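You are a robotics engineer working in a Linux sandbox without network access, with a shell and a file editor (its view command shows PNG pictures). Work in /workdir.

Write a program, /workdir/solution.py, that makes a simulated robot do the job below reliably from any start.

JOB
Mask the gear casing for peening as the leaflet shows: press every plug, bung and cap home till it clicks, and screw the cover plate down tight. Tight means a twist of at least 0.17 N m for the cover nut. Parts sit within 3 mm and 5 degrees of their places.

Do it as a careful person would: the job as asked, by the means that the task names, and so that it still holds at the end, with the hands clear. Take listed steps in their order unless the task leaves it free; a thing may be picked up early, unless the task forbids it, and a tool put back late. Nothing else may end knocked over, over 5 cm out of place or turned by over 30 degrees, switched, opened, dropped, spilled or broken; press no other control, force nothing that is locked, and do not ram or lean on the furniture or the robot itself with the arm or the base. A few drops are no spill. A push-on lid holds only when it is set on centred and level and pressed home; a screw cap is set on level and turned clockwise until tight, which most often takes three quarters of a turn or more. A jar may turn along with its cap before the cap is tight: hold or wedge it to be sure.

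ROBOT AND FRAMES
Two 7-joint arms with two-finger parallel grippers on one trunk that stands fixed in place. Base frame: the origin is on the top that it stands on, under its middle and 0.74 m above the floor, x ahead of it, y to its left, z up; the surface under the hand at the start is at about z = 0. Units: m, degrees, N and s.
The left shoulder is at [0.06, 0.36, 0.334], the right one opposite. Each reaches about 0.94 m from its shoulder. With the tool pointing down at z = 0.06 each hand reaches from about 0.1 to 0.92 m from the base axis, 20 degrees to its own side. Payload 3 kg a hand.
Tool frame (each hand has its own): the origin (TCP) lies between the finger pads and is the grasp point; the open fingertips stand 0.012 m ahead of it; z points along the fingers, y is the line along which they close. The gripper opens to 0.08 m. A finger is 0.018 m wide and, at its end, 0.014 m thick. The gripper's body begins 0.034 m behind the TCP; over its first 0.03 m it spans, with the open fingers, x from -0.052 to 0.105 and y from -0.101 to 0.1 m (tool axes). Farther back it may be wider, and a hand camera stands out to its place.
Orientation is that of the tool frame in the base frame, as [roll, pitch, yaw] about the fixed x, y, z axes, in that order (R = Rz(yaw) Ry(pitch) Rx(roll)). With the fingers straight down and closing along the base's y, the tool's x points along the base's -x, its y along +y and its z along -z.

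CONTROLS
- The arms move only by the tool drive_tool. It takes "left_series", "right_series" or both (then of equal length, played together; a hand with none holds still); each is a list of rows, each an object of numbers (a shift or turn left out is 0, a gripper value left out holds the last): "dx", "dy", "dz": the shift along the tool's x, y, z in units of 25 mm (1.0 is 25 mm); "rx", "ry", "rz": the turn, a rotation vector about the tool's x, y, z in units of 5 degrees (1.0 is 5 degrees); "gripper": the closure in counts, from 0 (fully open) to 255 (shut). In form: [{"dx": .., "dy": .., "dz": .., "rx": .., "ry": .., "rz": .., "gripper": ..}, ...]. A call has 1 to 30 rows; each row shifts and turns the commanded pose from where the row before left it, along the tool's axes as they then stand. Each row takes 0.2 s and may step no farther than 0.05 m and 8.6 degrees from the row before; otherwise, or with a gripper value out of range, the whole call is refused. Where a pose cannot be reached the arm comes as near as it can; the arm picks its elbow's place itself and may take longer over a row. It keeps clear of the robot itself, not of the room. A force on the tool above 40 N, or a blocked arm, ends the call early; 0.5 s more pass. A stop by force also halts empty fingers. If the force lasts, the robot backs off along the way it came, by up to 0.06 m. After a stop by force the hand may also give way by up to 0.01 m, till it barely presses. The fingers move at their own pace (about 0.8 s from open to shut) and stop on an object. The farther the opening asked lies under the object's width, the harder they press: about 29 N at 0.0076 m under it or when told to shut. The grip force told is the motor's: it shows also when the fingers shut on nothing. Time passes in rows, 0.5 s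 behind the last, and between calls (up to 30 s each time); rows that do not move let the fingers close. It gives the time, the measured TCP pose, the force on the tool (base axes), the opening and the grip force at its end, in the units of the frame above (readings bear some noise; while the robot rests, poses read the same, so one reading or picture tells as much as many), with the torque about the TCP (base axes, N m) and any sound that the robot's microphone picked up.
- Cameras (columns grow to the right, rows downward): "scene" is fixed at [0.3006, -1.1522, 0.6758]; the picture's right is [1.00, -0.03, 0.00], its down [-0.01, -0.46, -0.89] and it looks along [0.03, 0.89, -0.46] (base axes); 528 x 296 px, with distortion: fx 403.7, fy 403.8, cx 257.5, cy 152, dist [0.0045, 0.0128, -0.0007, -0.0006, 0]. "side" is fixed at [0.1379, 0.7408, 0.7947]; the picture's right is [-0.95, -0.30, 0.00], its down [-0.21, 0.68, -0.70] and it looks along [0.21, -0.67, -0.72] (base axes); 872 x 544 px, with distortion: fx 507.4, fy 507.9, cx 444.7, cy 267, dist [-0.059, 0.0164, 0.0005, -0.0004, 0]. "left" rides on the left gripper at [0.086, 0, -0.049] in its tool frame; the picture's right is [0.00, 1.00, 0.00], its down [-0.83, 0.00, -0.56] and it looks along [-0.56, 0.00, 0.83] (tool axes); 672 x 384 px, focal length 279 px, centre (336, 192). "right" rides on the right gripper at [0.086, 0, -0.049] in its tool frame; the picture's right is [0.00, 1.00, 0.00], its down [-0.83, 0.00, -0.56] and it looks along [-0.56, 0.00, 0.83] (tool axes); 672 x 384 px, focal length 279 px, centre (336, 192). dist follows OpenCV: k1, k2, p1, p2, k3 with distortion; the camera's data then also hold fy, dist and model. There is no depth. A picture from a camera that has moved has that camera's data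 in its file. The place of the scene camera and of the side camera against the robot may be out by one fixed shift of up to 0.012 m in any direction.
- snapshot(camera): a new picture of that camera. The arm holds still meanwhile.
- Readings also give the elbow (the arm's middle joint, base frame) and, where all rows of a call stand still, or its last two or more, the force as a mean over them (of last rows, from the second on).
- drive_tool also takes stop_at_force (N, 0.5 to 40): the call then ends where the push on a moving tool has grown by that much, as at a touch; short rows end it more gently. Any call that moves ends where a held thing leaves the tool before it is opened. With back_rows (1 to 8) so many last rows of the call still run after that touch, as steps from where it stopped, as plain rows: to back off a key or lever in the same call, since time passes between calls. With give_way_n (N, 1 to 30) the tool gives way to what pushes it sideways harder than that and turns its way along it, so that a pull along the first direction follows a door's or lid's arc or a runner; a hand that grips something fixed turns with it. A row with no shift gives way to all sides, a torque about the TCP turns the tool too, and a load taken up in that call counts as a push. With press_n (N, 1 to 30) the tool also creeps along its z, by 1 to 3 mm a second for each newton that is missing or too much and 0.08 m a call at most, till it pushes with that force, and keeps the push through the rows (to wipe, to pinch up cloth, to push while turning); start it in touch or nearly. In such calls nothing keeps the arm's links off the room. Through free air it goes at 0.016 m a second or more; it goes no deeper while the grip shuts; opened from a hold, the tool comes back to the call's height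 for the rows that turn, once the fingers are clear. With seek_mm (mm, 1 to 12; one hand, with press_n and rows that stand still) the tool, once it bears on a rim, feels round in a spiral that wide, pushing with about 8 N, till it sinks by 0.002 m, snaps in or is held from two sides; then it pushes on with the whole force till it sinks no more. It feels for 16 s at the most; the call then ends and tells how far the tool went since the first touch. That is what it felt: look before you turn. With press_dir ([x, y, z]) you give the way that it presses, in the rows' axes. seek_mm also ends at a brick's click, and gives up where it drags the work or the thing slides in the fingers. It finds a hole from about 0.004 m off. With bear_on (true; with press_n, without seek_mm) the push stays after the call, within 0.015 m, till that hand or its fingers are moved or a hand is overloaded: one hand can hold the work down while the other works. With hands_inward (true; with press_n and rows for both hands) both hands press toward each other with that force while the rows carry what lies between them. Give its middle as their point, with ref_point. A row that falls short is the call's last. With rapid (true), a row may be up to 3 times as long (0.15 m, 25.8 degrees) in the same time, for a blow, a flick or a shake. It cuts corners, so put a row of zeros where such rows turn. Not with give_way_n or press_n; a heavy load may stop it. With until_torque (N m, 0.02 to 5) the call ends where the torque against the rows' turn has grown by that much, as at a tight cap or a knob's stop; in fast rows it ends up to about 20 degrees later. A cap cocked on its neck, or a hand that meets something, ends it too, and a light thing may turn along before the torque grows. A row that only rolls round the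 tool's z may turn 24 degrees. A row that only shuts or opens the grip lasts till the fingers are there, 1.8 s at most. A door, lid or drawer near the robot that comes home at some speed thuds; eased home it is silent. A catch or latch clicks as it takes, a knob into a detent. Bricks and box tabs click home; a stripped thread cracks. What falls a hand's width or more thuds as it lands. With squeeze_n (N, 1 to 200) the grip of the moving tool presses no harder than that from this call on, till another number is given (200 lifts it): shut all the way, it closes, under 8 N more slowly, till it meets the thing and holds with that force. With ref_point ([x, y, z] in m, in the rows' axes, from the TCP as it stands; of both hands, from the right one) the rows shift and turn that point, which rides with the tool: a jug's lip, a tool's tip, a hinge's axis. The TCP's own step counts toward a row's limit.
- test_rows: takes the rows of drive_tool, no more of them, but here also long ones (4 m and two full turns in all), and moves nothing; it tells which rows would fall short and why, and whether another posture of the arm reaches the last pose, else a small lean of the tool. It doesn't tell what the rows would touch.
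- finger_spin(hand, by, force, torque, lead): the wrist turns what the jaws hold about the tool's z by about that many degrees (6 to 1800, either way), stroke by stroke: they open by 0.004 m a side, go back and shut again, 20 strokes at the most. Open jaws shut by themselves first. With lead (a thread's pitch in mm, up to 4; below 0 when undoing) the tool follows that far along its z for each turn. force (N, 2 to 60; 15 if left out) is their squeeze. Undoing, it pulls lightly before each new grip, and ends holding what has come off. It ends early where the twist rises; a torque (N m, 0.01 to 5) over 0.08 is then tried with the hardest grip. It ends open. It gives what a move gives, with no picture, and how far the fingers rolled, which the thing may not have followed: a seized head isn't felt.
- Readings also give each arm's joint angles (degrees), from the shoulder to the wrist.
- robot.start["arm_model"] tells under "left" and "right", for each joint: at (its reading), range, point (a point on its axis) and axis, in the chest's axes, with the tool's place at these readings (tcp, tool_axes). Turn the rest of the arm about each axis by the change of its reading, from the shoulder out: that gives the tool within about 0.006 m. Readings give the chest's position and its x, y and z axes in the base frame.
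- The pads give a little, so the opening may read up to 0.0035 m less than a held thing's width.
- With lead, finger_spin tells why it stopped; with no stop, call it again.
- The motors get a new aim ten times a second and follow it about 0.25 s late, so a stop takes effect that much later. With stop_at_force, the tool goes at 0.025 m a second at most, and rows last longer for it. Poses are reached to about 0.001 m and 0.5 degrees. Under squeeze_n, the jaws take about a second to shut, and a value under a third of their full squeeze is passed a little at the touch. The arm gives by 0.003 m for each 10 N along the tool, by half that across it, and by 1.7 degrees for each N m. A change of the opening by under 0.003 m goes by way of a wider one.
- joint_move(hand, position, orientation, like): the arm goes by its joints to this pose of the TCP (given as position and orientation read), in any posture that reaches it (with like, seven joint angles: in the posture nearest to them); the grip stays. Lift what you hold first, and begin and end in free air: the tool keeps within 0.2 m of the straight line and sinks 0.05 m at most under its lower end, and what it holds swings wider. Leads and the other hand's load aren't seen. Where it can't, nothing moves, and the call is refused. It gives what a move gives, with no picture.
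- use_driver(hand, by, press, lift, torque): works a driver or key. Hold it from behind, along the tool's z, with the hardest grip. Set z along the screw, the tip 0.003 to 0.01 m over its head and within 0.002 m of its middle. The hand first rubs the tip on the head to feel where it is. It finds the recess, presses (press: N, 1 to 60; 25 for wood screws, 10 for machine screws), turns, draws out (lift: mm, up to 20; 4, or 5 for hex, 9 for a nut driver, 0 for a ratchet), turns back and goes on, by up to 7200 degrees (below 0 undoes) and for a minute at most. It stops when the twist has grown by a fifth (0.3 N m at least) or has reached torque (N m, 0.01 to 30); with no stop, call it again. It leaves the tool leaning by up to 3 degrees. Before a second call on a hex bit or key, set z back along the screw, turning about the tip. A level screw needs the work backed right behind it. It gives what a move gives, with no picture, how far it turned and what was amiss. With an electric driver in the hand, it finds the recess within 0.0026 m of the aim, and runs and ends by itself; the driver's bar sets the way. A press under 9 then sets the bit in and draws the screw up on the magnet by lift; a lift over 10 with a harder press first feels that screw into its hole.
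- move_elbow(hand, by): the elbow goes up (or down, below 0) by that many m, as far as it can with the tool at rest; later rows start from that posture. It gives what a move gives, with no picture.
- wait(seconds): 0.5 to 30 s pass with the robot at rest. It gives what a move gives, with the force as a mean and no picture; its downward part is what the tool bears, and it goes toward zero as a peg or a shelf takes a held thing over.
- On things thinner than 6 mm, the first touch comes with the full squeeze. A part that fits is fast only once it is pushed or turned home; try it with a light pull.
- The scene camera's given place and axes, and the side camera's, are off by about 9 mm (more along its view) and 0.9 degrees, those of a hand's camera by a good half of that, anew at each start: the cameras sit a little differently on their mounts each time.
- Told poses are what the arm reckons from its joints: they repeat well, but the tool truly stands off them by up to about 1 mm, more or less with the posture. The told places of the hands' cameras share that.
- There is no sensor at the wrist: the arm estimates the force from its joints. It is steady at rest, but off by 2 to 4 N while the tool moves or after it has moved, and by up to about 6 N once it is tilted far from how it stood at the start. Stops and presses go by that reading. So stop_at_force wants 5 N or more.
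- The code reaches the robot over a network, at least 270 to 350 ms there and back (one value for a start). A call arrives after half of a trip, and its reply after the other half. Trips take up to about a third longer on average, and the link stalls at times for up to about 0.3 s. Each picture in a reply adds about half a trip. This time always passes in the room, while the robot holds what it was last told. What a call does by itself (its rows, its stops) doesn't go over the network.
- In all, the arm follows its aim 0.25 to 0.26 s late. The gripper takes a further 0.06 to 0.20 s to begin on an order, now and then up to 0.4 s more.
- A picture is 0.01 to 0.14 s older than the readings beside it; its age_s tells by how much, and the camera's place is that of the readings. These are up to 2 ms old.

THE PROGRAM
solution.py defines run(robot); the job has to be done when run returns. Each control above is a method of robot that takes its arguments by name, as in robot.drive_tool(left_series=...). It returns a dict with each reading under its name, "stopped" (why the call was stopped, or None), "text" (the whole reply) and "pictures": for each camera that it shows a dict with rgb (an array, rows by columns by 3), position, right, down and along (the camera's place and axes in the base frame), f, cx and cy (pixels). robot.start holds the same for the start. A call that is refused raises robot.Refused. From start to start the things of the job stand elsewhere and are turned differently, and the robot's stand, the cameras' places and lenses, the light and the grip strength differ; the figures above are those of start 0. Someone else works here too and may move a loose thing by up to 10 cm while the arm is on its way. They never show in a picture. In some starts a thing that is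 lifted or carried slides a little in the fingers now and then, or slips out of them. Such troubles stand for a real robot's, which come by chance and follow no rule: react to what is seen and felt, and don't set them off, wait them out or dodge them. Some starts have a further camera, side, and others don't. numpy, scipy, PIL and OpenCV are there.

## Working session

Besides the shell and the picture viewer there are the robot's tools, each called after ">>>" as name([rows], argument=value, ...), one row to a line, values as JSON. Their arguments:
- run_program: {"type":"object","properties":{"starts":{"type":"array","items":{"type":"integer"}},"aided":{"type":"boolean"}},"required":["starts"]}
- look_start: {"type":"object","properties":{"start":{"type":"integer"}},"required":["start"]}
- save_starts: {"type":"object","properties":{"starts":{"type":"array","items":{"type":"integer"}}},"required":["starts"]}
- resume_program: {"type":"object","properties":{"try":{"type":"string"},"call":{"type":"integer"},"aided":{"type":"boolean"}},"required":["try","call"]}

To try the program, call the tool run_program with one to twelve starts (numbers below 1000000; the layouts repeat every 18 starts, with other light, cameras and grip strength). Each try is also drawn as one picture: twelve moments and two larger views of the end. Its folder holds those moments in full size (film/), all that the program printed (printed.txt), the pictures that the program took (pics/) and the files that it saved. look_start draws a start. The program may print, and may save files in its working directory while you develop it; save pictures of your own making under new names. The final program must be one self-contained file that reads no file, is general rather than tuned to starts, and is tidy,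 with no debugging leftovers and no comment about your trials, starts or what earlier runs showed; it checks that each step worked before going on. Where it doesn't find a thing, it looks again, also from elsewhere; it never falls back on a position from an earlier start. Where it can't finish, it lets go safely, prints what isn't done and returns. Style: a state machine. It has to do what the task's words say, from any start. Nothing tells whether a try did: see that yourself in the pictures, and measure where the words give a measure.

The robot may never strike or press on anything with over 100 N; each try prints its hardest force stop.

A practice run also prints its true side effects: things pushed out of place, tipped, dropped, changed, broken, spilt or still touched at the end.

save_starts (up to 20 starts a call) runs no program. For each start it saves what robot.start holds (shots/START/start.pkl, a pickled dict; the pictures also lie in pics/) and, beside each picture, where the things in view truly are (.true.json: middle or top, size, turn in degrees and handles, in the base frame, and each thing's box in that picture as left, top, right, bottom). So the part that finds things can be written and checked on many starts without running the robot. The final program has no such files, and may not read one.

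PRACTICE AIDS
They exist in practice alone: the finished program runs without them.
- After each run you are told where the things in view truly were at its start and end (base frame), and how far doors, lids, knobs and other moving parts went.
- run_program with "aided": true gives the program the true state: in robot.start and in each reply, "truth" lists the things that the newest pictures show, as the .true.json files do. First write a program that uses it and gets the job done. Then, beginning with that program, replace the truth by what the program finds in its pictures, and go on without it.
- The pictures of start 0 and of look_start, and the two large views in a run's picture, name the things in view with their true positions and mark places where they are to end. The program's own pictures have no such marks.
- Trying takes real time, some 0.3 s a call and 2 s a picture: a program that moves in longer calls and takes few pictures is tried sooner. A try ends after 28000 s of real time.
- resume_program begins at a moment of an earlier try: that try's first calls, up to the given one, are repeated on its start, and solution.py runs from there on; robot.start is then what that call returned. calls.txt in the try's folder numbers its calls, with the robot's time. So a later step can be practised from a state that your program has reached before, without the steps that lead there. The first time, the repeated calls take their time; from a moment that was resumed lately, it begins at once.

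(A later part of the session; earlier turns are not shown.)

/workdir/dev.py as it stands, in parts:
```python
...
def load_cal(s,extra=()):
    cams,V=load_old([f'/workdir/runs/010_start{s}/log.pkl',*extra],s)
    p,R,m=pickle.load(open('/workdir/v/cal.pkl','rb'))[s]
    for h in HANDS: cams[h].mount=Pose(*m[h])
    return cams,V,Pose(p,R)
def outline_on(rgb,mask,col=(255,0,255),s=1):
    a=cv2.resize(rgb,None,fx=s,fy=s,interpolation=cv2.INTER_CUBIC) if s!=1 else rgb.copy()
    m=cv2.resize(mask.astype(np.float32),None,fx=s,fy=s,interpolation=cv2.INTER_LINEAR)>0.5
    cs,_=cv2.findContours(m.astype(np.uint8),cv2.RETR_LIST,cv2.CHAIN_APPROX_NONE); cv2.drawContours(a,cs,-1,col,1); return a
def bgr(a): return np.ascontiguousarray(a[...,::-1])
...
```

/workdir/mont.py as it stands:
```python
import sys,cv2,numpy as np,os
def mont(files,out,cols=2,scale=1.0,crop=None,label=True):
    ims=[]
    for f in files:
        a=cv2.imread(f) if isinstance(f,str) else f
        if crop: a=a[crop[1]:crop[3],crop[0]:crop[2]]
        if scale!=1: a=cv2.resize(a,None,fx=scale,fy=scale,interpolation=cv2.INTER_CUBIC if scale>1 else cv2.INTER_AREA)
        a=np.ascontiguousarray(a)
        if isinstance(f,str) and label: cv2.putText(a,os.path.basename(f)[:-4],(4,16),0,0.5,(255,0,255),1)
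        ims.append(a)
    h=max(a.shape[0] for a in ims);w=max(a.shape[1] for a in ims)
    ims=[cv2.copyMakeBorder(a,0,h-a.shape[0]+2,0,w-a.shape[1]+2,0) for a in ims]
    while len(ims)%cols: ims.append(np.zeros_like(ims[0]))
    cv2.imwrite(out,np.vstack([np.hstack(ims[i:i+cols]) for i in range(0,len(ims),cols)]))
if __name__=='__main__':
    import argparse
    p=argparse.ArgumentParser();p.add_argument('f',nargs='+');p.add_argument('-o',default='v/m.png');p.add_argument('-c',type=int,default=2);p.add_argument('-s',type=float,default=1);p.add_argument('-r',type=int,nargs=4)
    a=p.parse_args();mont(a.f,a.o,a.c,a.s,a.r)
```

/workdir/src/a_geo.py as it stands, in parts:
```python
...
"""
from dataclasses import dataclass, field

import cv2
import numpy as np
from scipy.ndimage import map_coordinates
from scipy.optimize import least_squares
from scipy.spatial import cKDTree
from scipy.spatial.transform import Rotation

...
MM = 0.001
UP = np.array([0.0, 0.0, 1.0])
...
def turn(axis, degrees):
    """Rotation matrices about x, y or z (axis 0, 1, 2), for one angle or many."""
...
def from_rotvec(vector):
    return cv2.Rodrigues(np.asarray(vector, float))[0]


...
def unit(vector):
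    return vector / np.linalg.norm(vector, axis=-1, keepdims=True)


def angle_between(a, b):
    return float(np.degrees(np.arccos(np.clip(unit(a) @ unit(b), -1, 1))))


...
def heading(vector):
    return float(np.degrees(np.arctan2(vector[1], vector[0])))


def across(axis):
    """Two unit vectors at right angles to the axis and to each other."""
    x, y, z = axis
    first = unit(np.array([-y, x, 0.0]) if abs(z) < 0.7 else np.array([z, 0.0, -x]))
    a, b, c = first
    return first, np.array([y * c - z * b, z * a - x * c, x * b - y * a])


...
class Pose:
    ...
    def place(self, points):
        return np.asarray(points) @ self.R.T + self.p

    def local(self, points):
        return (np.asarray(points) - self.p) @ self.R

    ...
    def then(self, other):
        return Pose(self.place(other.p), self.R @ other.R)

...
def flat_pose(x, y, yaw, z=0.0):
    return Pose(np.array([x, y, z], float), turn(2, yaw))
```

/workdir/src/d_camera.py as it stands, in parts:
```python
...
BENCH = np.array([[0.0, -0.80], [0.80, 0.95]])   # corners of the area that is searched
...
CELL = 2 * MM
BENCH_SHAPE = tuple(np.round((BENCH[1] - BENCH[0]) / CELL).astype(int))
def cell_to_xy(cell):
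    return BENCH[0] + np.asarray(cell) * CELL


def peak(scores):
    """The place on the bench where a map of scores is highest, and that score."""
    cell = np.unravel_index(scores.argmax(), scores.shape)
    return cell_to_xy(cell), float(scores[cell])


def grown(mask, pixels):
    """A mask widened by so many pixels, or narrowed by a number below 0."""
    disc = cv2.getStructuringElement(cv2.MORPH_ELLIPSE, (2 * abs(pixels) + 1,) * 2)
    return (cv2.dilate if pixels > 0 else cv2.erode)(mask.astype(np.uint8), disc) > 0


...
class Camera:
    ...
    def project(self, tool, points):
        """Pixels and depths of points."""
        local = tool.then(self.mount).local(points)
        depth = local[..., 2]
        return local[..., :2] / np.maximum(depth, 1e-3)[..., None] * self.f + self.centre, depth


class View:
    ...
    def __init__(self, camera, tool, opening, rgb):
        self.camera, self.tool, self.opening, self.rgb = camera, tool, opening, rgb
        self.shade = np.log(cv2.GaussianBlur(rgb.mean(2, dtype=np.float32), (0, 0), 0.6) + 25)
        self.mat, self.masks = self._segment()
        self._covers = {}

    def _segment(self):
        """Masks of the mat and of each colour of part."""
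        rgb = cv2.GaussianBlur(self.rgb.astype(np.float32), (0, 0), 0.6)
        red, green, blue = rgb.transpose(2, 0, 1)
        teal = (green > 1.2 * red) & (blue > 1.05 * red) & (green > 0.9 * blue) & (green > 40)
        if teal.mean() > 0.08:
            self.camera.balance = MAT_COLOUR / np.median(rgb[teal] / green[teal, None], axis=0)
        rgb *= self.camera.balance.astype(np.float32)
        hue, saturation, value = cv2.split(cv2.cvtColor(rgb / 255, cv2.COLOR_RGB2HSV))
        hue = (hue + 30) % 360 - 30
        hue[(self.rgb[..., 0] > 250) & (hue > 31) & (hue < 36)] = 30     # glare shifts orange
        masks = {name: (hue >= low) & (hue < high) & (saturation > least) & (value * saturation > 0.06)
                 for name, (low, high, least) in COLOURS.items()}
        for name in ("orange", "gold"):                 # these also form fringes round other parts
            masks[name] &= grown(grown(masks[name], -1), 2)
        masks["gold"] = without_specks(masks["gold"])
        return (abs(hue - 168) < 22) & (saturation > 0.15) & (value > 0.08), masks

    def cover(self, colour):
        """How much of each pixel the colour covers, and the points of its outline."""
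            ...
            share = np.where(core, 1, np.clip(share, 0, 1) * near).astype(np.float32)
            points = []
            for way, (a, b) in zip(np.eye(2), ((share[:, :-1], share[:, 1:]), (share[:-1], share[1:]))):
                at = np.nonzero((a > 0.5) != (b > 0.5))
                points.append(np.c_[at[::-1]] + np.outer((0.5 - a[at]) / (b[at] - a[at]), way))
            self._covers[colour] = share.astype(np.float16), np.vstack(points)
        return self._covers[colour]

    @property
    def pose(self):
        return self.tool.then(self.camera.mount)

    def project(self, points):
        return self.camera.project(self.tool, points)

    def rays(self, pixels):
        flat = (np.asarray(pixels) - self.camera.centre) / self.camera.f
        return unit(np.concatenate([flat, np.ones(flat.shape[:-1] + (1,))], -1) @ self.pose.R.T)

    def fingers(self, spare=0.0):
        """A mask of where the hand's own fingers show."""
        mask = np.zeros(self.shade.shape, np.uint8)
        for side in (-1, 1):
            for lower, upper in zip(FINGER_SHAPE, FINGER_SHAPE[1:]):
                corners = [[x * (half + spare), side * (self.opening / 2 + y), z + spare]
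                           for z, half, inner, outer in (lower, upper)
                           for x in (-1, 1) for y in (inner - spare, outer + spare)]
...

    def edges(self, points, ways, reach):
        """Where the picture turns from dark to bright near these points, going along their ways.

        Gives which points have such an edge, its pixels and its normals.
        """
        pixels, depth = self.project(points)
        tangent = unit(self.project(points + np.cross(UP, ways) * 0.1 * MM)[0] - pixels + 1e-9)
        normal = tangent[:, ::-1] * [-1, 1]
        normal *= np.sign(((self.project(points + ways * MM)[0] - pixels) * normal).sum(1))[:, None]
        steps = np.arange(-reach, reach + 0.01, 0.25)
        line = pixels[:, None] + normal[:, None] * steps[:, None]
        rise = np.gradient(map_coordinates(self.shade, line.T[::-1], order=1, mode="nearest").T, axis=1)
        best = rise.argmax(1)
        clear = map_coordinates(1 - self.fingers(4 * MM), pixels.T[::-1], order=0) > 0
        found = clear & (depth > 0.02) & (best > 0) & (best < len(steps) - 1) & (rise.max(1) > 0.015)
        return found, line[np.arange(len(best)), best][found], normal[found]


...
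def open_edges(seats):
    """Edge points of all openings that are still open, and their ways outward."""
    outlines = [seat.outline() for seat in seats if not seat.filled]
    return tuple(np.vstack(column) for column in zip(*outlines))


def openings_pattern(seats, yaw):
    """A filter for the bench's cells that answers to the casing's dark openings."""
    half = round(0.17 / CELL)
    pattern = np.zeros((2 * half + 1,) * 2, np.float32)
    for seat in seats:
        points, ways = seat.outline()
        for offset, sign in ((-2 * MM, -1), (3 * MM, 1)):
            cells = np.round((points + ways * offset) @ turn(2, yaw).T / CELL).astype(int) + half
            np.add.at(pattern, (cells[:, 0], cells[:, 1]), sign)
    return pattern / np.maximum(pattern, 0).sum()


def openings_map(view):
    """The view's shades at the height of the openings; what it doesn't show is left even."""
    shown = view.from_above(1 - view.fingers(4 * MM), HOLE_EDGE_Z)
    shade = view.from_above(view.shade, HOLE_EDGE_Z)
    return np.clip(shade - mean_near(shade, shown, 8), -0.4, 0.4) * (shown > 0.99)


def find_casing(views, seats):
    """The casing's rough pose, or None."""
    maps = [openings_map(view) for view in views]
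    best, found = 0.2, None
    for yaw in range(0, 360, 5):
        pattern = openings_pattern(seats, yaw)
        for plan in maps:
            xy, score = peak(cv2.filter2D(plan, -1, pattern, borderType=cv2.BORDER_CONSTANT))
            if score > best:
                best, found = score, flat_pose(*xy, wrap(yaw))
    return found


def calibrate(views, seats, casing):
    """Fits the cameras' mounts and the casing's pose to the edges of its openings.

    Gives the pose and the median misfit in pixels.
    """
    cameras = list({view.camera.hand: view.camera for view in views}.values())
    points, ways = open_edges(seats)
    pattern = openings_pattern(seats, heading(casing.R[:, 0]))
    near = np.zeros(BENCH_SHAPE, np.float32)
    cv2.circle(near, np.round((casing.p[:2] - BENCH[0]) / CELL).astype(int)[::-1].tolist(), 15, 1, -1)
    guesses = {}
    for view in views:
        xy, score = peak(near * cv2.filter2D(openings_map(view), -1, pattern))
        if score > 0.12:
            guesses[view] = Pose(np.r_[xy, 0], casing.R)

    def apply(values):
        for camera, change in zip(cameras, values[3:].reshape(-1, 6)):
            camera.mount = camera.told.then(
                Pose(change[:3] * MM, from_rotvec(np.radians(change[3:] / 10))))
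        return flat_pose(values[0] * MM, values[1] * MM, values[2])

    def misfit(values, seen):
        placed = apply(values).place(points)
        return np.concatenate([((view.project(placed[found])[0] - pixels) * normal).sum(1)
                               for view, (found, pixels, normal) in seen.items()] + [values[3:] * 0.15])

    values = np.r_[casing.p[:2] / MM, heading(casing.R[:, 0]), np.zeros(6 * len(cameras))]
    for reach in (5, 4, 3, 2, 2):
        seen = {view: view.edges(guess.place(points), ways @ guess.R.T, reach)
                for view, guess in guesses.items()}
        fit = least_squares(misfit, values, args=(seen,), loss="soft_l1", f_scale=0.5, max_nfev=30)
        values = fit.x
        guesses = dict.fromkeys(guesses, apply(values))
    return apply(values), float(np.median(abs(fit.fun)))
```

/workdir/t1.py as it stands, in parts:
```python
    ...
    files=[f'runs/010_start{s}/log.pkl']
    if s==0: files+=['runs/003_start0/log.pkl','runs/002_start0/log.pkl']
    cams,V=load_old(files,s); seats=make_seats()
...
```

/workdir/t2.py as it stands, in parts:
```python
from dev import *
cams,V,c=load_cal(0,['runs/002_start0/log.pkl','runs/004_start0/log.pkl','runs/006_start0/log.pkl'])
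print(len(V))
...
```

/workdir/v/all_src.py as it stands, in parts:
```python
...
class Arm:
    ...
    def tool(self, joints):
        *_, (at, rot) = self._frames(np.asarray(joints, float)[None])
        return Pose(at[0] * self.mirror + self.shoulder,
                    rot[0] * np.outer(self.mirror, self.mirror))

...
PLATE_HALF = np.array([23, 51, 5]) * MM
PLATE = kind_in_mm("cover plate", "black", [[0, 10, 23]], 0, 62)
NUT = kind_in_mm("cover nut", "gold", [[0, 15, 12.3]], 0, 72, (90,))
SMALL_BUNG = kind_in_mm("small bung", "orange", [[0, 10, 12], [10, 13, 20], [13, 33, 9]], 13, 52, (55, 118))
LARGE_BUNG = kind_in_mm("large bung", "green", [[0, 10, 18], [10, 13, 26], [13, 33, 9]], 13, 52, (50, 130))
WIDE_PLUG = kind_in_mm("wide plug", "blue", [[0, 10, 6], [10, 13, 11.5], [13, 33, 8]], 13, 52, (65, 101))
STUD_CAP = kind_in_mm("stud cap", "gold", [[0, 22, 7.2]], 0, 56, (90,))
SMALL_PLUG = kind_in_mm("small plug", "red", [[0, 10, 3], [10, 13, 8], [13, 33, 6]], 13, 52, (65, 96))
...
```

View /workdir/v/m.png

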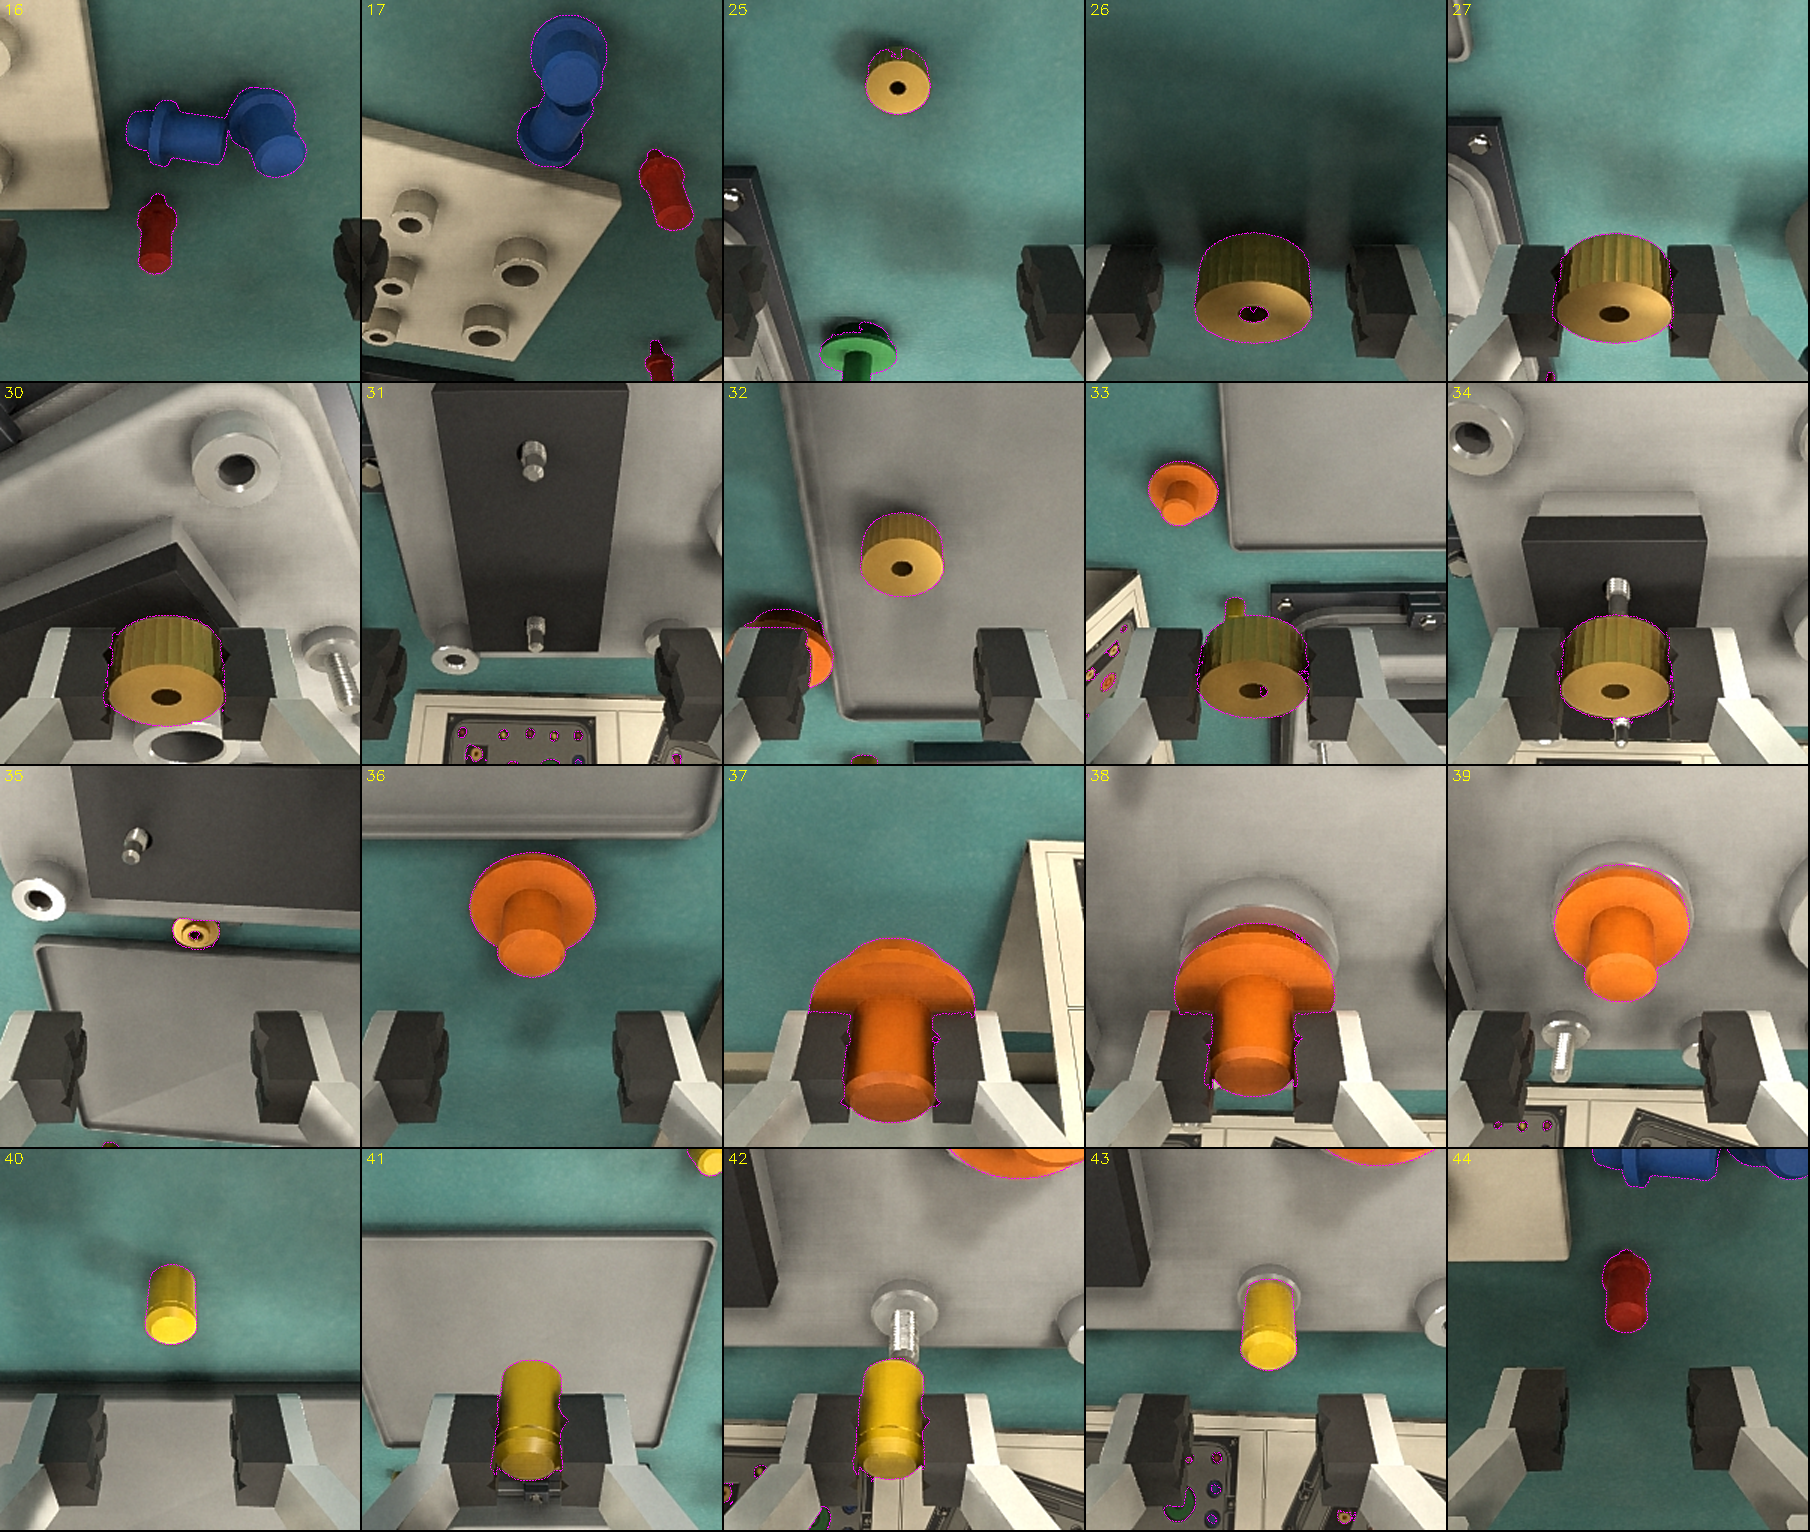

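```bash
cd /workdir; python3 - <<'E'
s=open('src/d_camera.py').read()
s=s.replace('''        self.mat, self.masks = self._segment()
        self._covers = {}
''','''        self.mat, self.masks = self._segment()
        self._covers, self._blinds = {}, {}
''')
s=s.replace('''    @property
    def pose(self):
        return self.tool''','''    def blind(self, colour, pixels):
        """Which of these pixels say nothing of a part of that colour."""
        if colour not in self._blinds:
            others = np.any([mask for name, mask in self.masks.items() if name != colour], axis=0)
            dark = grown(grown(self.rgb.max(2) < 24, -1), 2) & ~self.masks[colour]
            self._blinds[colour] = grown(others, 1) | dark | (self.fingers(MM) > 0)
        return map_coordinates(self._blinds[colour].view(np.uint8), pixels.T[::-1], order=0, cval=1) > 0

    @property
    def pose(self):
        return self.tool''')
# general pattern search
a=s.index('def openings_pattern'); b=s.index('def openings_map')
s=s[:a]+'''def contrast_pattern(points, ways, inside=2 * MM, outside=3 * MM):
    """Points on both sides of an outline, and weights that answer to a dark inside."""
    return (np.vstack([points - ways * inside, points + ways * outside]),
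            np.repeat([-1.0, 1.0], len(points)) / len(points))


def search(maps, pattern, yaws, allowed=1.0):
    """The pose on the bench at which a pattern answers best in one of the maps, and how well."""
    points, weights = pattern
    half = int(np.linalg.norm(points[:, :2], axis=1).max() / CELL) + 2
    best, found = -np.inf, None
    for yaw in yaws:
        kernel = np.zeros((2 * half + 1,) * 2, np.float32)
        cells = np.round(points @ turn(2, yaw).T / CELL).astype(int) + half
        np.add.at(kernel, (cells[:, 0], cells[:, 1]), weights)
        for plan in maps:
            scores = cv2.filter2D(plan, -1, kernel, borderType=cv2.BORDER_CONSTANT) * allowed
            cell = np.unravel_index(scores.argmax(), scores.shape)
            if scores[cell] > best:
                best, found = float(scores[cell]), flat_pose(*cell_to_xy(cell), yaw)
    return found, best


'''+s[b:]
a=s.index('def peak('); b=s.index('def grown')
s=s[:a]+'''def within(point, radius):
    """The bench's cells that lie so near to a point."""
    rows, columns = np.ogrid[:BENCH_SHAPE[0], :BENCH_SHAPE[1]]
    row, column = (point[:2] - BENCH[0]) / CELL
    return np.hypot(rows - row, columns - column) * CELL < radius


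'''+s[b:]
a=s.index('def find_casing'); b=s.index('def calibrate')
s=s[:a]+'''def find_casing(views, seats):
    """The casing's rough pose, or None."""
    pose, score = search([openings_map(view) for view in views],
                         contrast_pattern(*open_edges(seats)), range(-180, 180, 5))
    return pose if score > 0.25 else None


'''+s[b:]
a=s.index('    pattern = openings_pattern(seats, heading'); b=s.index('    def apply(values)')
s=s[:a]+'''    guesses = {}
    for view in views:
        guess, score = search([openings_map(view)], contrast_pattern(points, ways),
                              [heading(casing.R[:, 0])], within(casing.p, 0.04))
        if score > 0.15:
            guesses[view] = guess

'''+s[b:]
s=s.replace('[values[3:] * 0.15])','[values[3:] * 0.1])')
open('src/d_camera.py','w').write(s)
E
cat > src/e_shapes.py <<'E'


# ------------------------------------------------ fitting parts to pictures

@dataclass
class Sight:
    """Rays that graze a part's outline, with how far each may be off and how much it counts."""
    eyes: np.ndarray
    rays: np.ndarray
    errors: np.ndarray
    weights: np.ndarray

    @staticmethod
    def of(view, pixels, point):
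        """Each view counts as eight rays, however many it has."""
        pixels = pixels[::len(pixels) // 160 + 1]
        count, eye = len(pixels), view.pose.p
        error = 3.2 * MM * np.linalg.norm(point - eye)
        return Sight(np.tile(eye, (count, 1)), view.rays(pixels), np.full(count, error),
                     np.full(count, 8 / max(count, 30)))

    @staticmethod
    def joined(sights):
        return Sight(*(np.concatenate(column) for column in zip(*(vars(s).values() for s in sights))))

    def only(self, chosen):
        return Sight(*(column[chosen] for column in vars(self).values()))


@dataclass(eq=False)
class Part:
    """A part, by the pose of its middle, and the sights that this pose rests on."""
    kind: Kind
    pose: Pose
    sights: list = field(default_factory=list)
    tries: int = 0

    @property
    def axis(self):
        return self.pose.R[:, 2]

    @property
    def tilt(self):
        return angle_between(self.axis, UP)

    def skin(self):
        return self.pose.place(skin_of(self.kind))

    def misses(self, view, pixels):
        rays = view.rays(pixels)
        return misses(self.kind, self.pose.p, self.axis, np.broadcast_to(view.pose.p, rays.shape), rays)


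def pose_along(middle, axis):
    return Pose(np.array(middle), np.column_stack([*across(axis), axis]))


def box_skin(low, high, spacing):
    """Points on the faces of a box."""
    lines = [np.linspace(a, b, int(np.ceil((b - a) / spacing)) + 1) for a, b in zip(low, high)]
    points = np.stack(np.meshgrid(*lines), -1).reshape(-1, 3)
    return points[((points == low) | (points == high)).any(1)]


@lru_cache
def skin_of(kind):
    """Points on a part's surface, from its middle."""
    if kind is PLATE:
        return box_skin(-PLATE_HALF, PLATE_HALF, MM)
    circles = [(radius, z) for low, high, radius in kind.rings
               for z in np.linspace(low, high, int((high - low) / MM) + 2)]
    circles += [(r, z) for low, high, radius in kind.rings
                for r in np.arange(MM / 2, radius, MM) for z in (low, high)]
    return np.vstack([turn(2, np.linspace(0, 360, int(7 * r / MM) + 2))[:, :, 0] * r
                      + [0, 0, z - kind.length / 2] for r, z in circles])


def lowest_of(kind, axes):
    """How far under its middle a round part reaches."""
    up = axes[..., 2:]
    ends = np.r_[kind.rings[:, 0], kind.rings[:, 1]] - kind.length / 2
    return (np.tile(kind.rings[:, 2], 2) * np.sqrt(np.maximum(1 - up ** 2, 0)) - ends * up).max(-1)


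def misses(kind, middles, axes, eyes, rays):
    """By how much each ray misses a round part, for one pose or many; below 0 where it hits."""
    cos = axes @ rays.T
    sin = np.sqrt(np.maximum(1 - cos ** 2, 1e-10))
    side = abs(axes @ np.cross(rays, eyes).T - np.cross(middles, axes) @ rays.T) / sin + 1e-7
    along = (axes @ eyes.T - (axes * middles).sum(-1, keepdims=True)
             - cos * ((eyes * rays).sum(1) - middles @ rays.T)) / sin
    nearest = np.inf
    for low, high, radius in kind.rings:
        minor = np.maximum(radius * abs(cos), MM)
        straight = np.maximum((high - low) / 2 * sin + radius * abs(cos) - minor, 0)
        beyond = np.maximum(abs(along - (low + high - kind.length) / 2 * sin) - straight, 0) / minor
        size = np.sqrt((side / radius) ** 2 + beyond ** 2)
        slope = np.sqrt((side / radius ** 2) ** 2 + (beyond / minor) ** 2)
        nearest = np.minimum(nearest, size * (size - 1) / slope)
    return nearest


def fit_round(kind, middles, axes, sight, prior, slack=(8, 6, 4, 3, 2, 1.5, 1.5, 1.5, 1.5)):
    """Moves each of several poses of a round part till its outline lies on the sight's rays.

    The prior gives further misfits for poses; slack is what counts as an outlier in each round.
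    """
    for allowed in slack:
        first = unit(np.cross(axes, [0.31, 0.53, 0.79]))
        shifts, leans = np.zeros((2, 6) + axes.shape)
        shifts[1:4] = np.eye(3)[:, None] * MM
        leans[4:] = np.array([first, np.cross(axes, first)]) / 15
        moved = middles + 0.05 * shifts, unit(axes + 0.05 * leans)
        outline = misses(kind, *moved, sight.eyes, sight.rays) / sight.errors
        beliefs = prior(*moved)
        weights = np.c_[sight.weights / (1 + (outline[0] / allowed) ** 2) ** 2,
                        1 / (1 + (beliefs[0] / 3) ** 2)]
        misfit = np.concatenate([outline, beliefs], -1)
        slopes = ((misfit[1:] - misfit[0]) / 0.05).transpose(1, 0, 2)
        weighted = slopes * weights[:, None]
        step = -np.linalg.solve(weighted @ slopes.transpose(0, 2, 1) + 0.02 * np.eye(5),
                                weighted @ misfit[0, :, :, None])[..., 0]
        step /= np.maximum(1, abs(step).max(1, keepdims=True) / 5)
        middles = middles + np.einsum("hk,khi->hi", step, shifts[1:])
        axes = unit(axes + np.einsum("hk,khi->hi", step, leans[1:]))
    return middles, axes


def resting_axes(kind):
    """The ways in which a round part may rest: upright first."""
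    lying = [turn(2, np.arange(0, 360, 45)) @ turn(1, tilt)[:, 2] for tilt in kind.lying]
    return np.vstack([UP, *lying, -UP])


def plate_edges(pose, eye):
    """Points on the plate's outline as it shows from there, and the ways outward."""
    ways = np.repeat([[1, 0, 0], [-1, 0, 0], [0, 1, 0], [0, -1, 0]], 12, axis=0)
    points = (ways + ways[:, [1, 0, 2]] * np.tile(np.linspace(-0.88, 0.88, 12), 4)[:, None]) * PLATE_HALF
    faces_eye = ((pose.local(eye) - points) * ways).sum(1) > 0
    points[:, 2] = np.where(faces_eye, -PLATE_HALF[2], PLATE_HALF[2])
    return points, ways


def fit_plate(views, pose, spread, reaches=(5, 3, 2)):
    """Fits the plate to its edges; spread is how far it may move, in mm and degrees about its axes.

    Gives its pose and the share of its outline that was found there.
    """
    start, values = pose, np.zeros(6)

    def moved(change):
        return start.then(Pose(change[:3] * MM, from_rotvec(np.radians(change[3:]))))

    def misfit(change, seen):
        return np.concatenate([((view.project(moved(change).place(points))[0] - pixels) * normal).sum(1)
                               for view, points, pixels, normal in seen] + [change / spread])

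    for reach in reaches:
        seen, shown = [], 0
        for view in views:
            points, ways = plate_edges(pose, view.pose.p)
            scale = view.camera.f * MM / np.linalg.norm(pose.p - view.pose.p)
            found, pixels, normal = view.edges(pose.place(points), ways @ pose.R.T,
                                               reach * max(scale, 0.8), view.plate_shade)
            seen.append((view, points[found], pixels, normal))
            shown += view.shows(pose.place(points)).sum()
        fit = least_squares(misfit, values, args=(seen,), loss="soft_l1", f_scale=0.5, max_nfev=20)
        values, pose = fit.x, moved(fit.x)
    return pose, (abs(fit.fun[:-6]) < 1.2).sum() / max(shown, 16)
E
python3 - <<'E'
s=open('/workdir/src/a_geo.py').read()
s=s.replace('from dataclasses import dataclass, field\n','from dataclasses import dataclass, field\nfrom functools import cached_property, lru_cache\n').replace('from scipy.ndimage import map_coordinates','from scipy.ndimage import distance_transform_edt, map_coordinates').replace('from scipy.optimize import least_squares','from scipy.optimize import least_squares, minimize').replace('from scipy.spatial import cKDTree\n','')
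open('/workdir/src/a_geo.py','w').write(s)
s=open('/workdir/src/d_camera.py').read()
s=s.replace('''    def edges(self, points, ways, reach):
        """Where the picture turns''','''    def shows(self, points):
        """Which points lie in the picture, clear of the fingers."""
        pixels, depth = self.project(points)
        return (map_coordinates(self.clear, pixels.T[::-1], order=0) > 0) & (depth > 0.02)

    def edges(self, points, ways, reach, shade):
        """Where the shade turns''')
s=s.replace('''        pixels, depth = self.project(points)
        tangent =''','''        pixels, _ = self.project(points)
        tangent =''')
s=s.replace('map_coordinates(self.shade, line','map_coordinates(shade, line')
s=s.replace('''        clear = map_coordinates(1 - self.fingers(4 * MM), pixels.T[::-1], order=0) > 0
        found = clear & (depth > 0.02) & (best''','''        found = self.shows(points) & (best''')
s=s.replace('ways @ guess.R.T, reach)','ways @ guess.R.T, reach, view.shade)')
s=s.replace('1 - view.fingers(4 * MM)','view.clear')
s=s.replace('''    def _segment(self):''','''    @property
    def clear(self):
        return 1 - self.fingers(3 * MM)

    @cached_property
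    def plate_shade(self):
        """Shades in which the mat counts as bright, so that the plate is dark on every ground."""
        red, green, _ = cv2.split(cv2.GaussianBlur(self.rgb * np.float32(self.camera.balance), (0, 0), 0.7))
        return np.log(green + 2.5 * np.maximum(green - red, 0) + 25)

    def _segment(self):''')
open('/workdir/src/d_camera.py','w').write(s)
E
cat > t4.py <<'E'
# measure profiles from close views
from dev import *
cams,V,c=load_cal(0,['runs/002_start0/log.pkl','runs/004_start0/log.pkl','runs/006_start0/log.pkl','runs/003_start0/log.pkl'])
def sight(v,kind,m,ax,tol=0.004):
    px=v.cover(kind.colour)[1]; px=px[~v.blind(kind.colour,px)]
    px=px[abs(Part(kind,pose_along(m,ax)).misses(v,px))<tol]
    return Sight.of(v,px,m)
import dataclasses
def measure(kind,inst,build,x0):
    free=lambda m,a: np.zeros(m.shape[:-1]+(1,))
    x=np.array(x0,float); P=[(np.array(m)*MM,unit(np.array(a,float))) for m,a,_ in inst]
    for it in range(4):
        k=dataclasses.replace(kind,rings=np.array(build(*x))*MM)
        S=[Sight.joined([sight(V[i],k,*p,tol=.005 if it==0 else .002) for i in vs]) for p,(_,_,vs) in zip(P,inst)]
        def f(y):
            k=dataclasses.replace(kind,rings=np.array(build(*y[:len(x)]))*MM); r=[(y[:len(x)]-x0)*.1]
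            for j,(s,(m,a)) in enumerate(zip(S,P)):
                d=y[len(x)+6*j:][:6]; r+=[misses(k,m+d[:3]*MM,unit(a+d[3:]/15),s.eyes,s.rays)/s.errors*np.sqrt(s.weights)*3,d[:3]*.05,d[3:]*(10 if abs(a[2])>.99 else .1)]
            return np.concatenate(r)
        y=least_squares(f,np.r_[x,np.zeros(6*len(P))],loss='soft_l1',f_scale=.5).x; x=y[:len(x)]
        P=[(m+y[len(x)+6*j:][:3]*MM,unit(a+y[len(x)+6*j+3:][:3]/15)) for j,(m,a) in enumerate(P)]
    print(kind.name,x,[(m*1000,round(angle_between(a,UP))) for m,a in P])
    ims=[]
    for (m,a),(_,_,vs) in zip(P,inst):
        for i in vs[:3]:
            v=V[i];cx,cy=np.round(v.project(m)[0]).astype(int);r=int(kind.radius*1.2*279/v.project(m)[1]+0.014*279/v.project(m)[1]);n=300
            X,Y=np.meshgrid(np.linspace(cx-r,cx+r,n),np.linspace(cy-r,cy+r,n))
            im=cv2.remap(v.rgb,X.astype(np.float32),Y.astype(np.float32),cv2.INTER_CUBIC)
            ims.append(bgr(outline_on(np.uint8(255*(im/255)**.7),Part(k,pose_along(m,a)).misses(v,np.c_[X.ravel(),Y.ravel()]).reshape(n,n)<0)))
    return ims
plug=lambda rt,rs,zt,zf0,zf1,rf,rh,rc:[[0,zt,rt],[zt,zf0,rs],[zf0,zf1,rf],[zf1,31.7,rh],[31.7,33,rc]]
ims=measure(SMALL_PLUG,[((441,446,16.5),UP,[16,17,44,1,5,7]),((515,310,16.5),UP,[17,7,5,2])],plug,[2.3,3.2,3,10,13,8,6,5])
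ims+=measure(WIDE_PLUG,[((388,484,17),(0,.14,1),[16,17,1,5,7]),((394,455,13),(0,.96,.28),[16,44,1,5,7])],plug,[5,6.5,3,10,13,11.5,8,7])
ims+=measure(SMALL_BUNG,[((502,-188,16.5),UP,[36,32,33,0,2,4]),(V[37].tool.place([0,0,.0108])*1000,UP,[37])],plug,[12,13,3,10,13,20,9,8])
ims+=measure(LARGE_BUNG,[((191,71,16.5),UP,[25,8,9,2,3,5,6])],plug,[18,19,3,10,13,26,9,8])
ims+=measure(NUT,[((161,-149,7.5),UP,[26,25,0,3]),((457,-247.5,11.5),UP,[32,0,2,4])],lambda r,z,rh:[[0,z,rh],[z,15,r]],[12.3,2.5,6])
ims+=measure(STUD_CAP,[((337,-414,11),UP,[40,0,2,3,4]),(V[41].tool.place([0,0,.0095])*1000,UP,[41])],lambda r,rc:[[0,20.5,r],[20.5,22,rc]],[7.2,6])
mont(ims,'v/m.png',6)
E
python3 t4.py
```

```text
small plug [ 2.58  3.66  2.97 10.03 13.81  8.02  6.14  5.1 ] [(array([441.39, 445.73,  16.25]), 0), (array([515.24, 309.5 ,  16.34]), 1)]
wide plug [ 6.14  7.09  3.11  9.97 13.68 11.44  7.95  7.66] [(array([388.32, 483.47,  16.62]), 8), (array([394.66, 454.48,  12.83]), 73)]
small bung [13.99 13.    3.    9.71 13.48 20.13  9.29  7.78] [(array([ 502.03, -188.51,   15.97]), 0), (array([ 500.96, -188.48,  159.43]), 0)]
large bung [18.   20.05  0.63 11.01 14.14 26.14  9.3   8.  ] [(array([190.53,  70.45,  15.62]), 1)]
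cover nut [12.17  4.17  6.  ] [(array([ 160.86, -148.91,    6.28]), 1), (array([ 454.89, -244.47,   11.1 ]), 0)]
stud cap [7.62 5.93] [(array([ 337.18, -414.84,   10.81]), 1), (array([ 336.02, -412.84,  159.55]), 1)]
```

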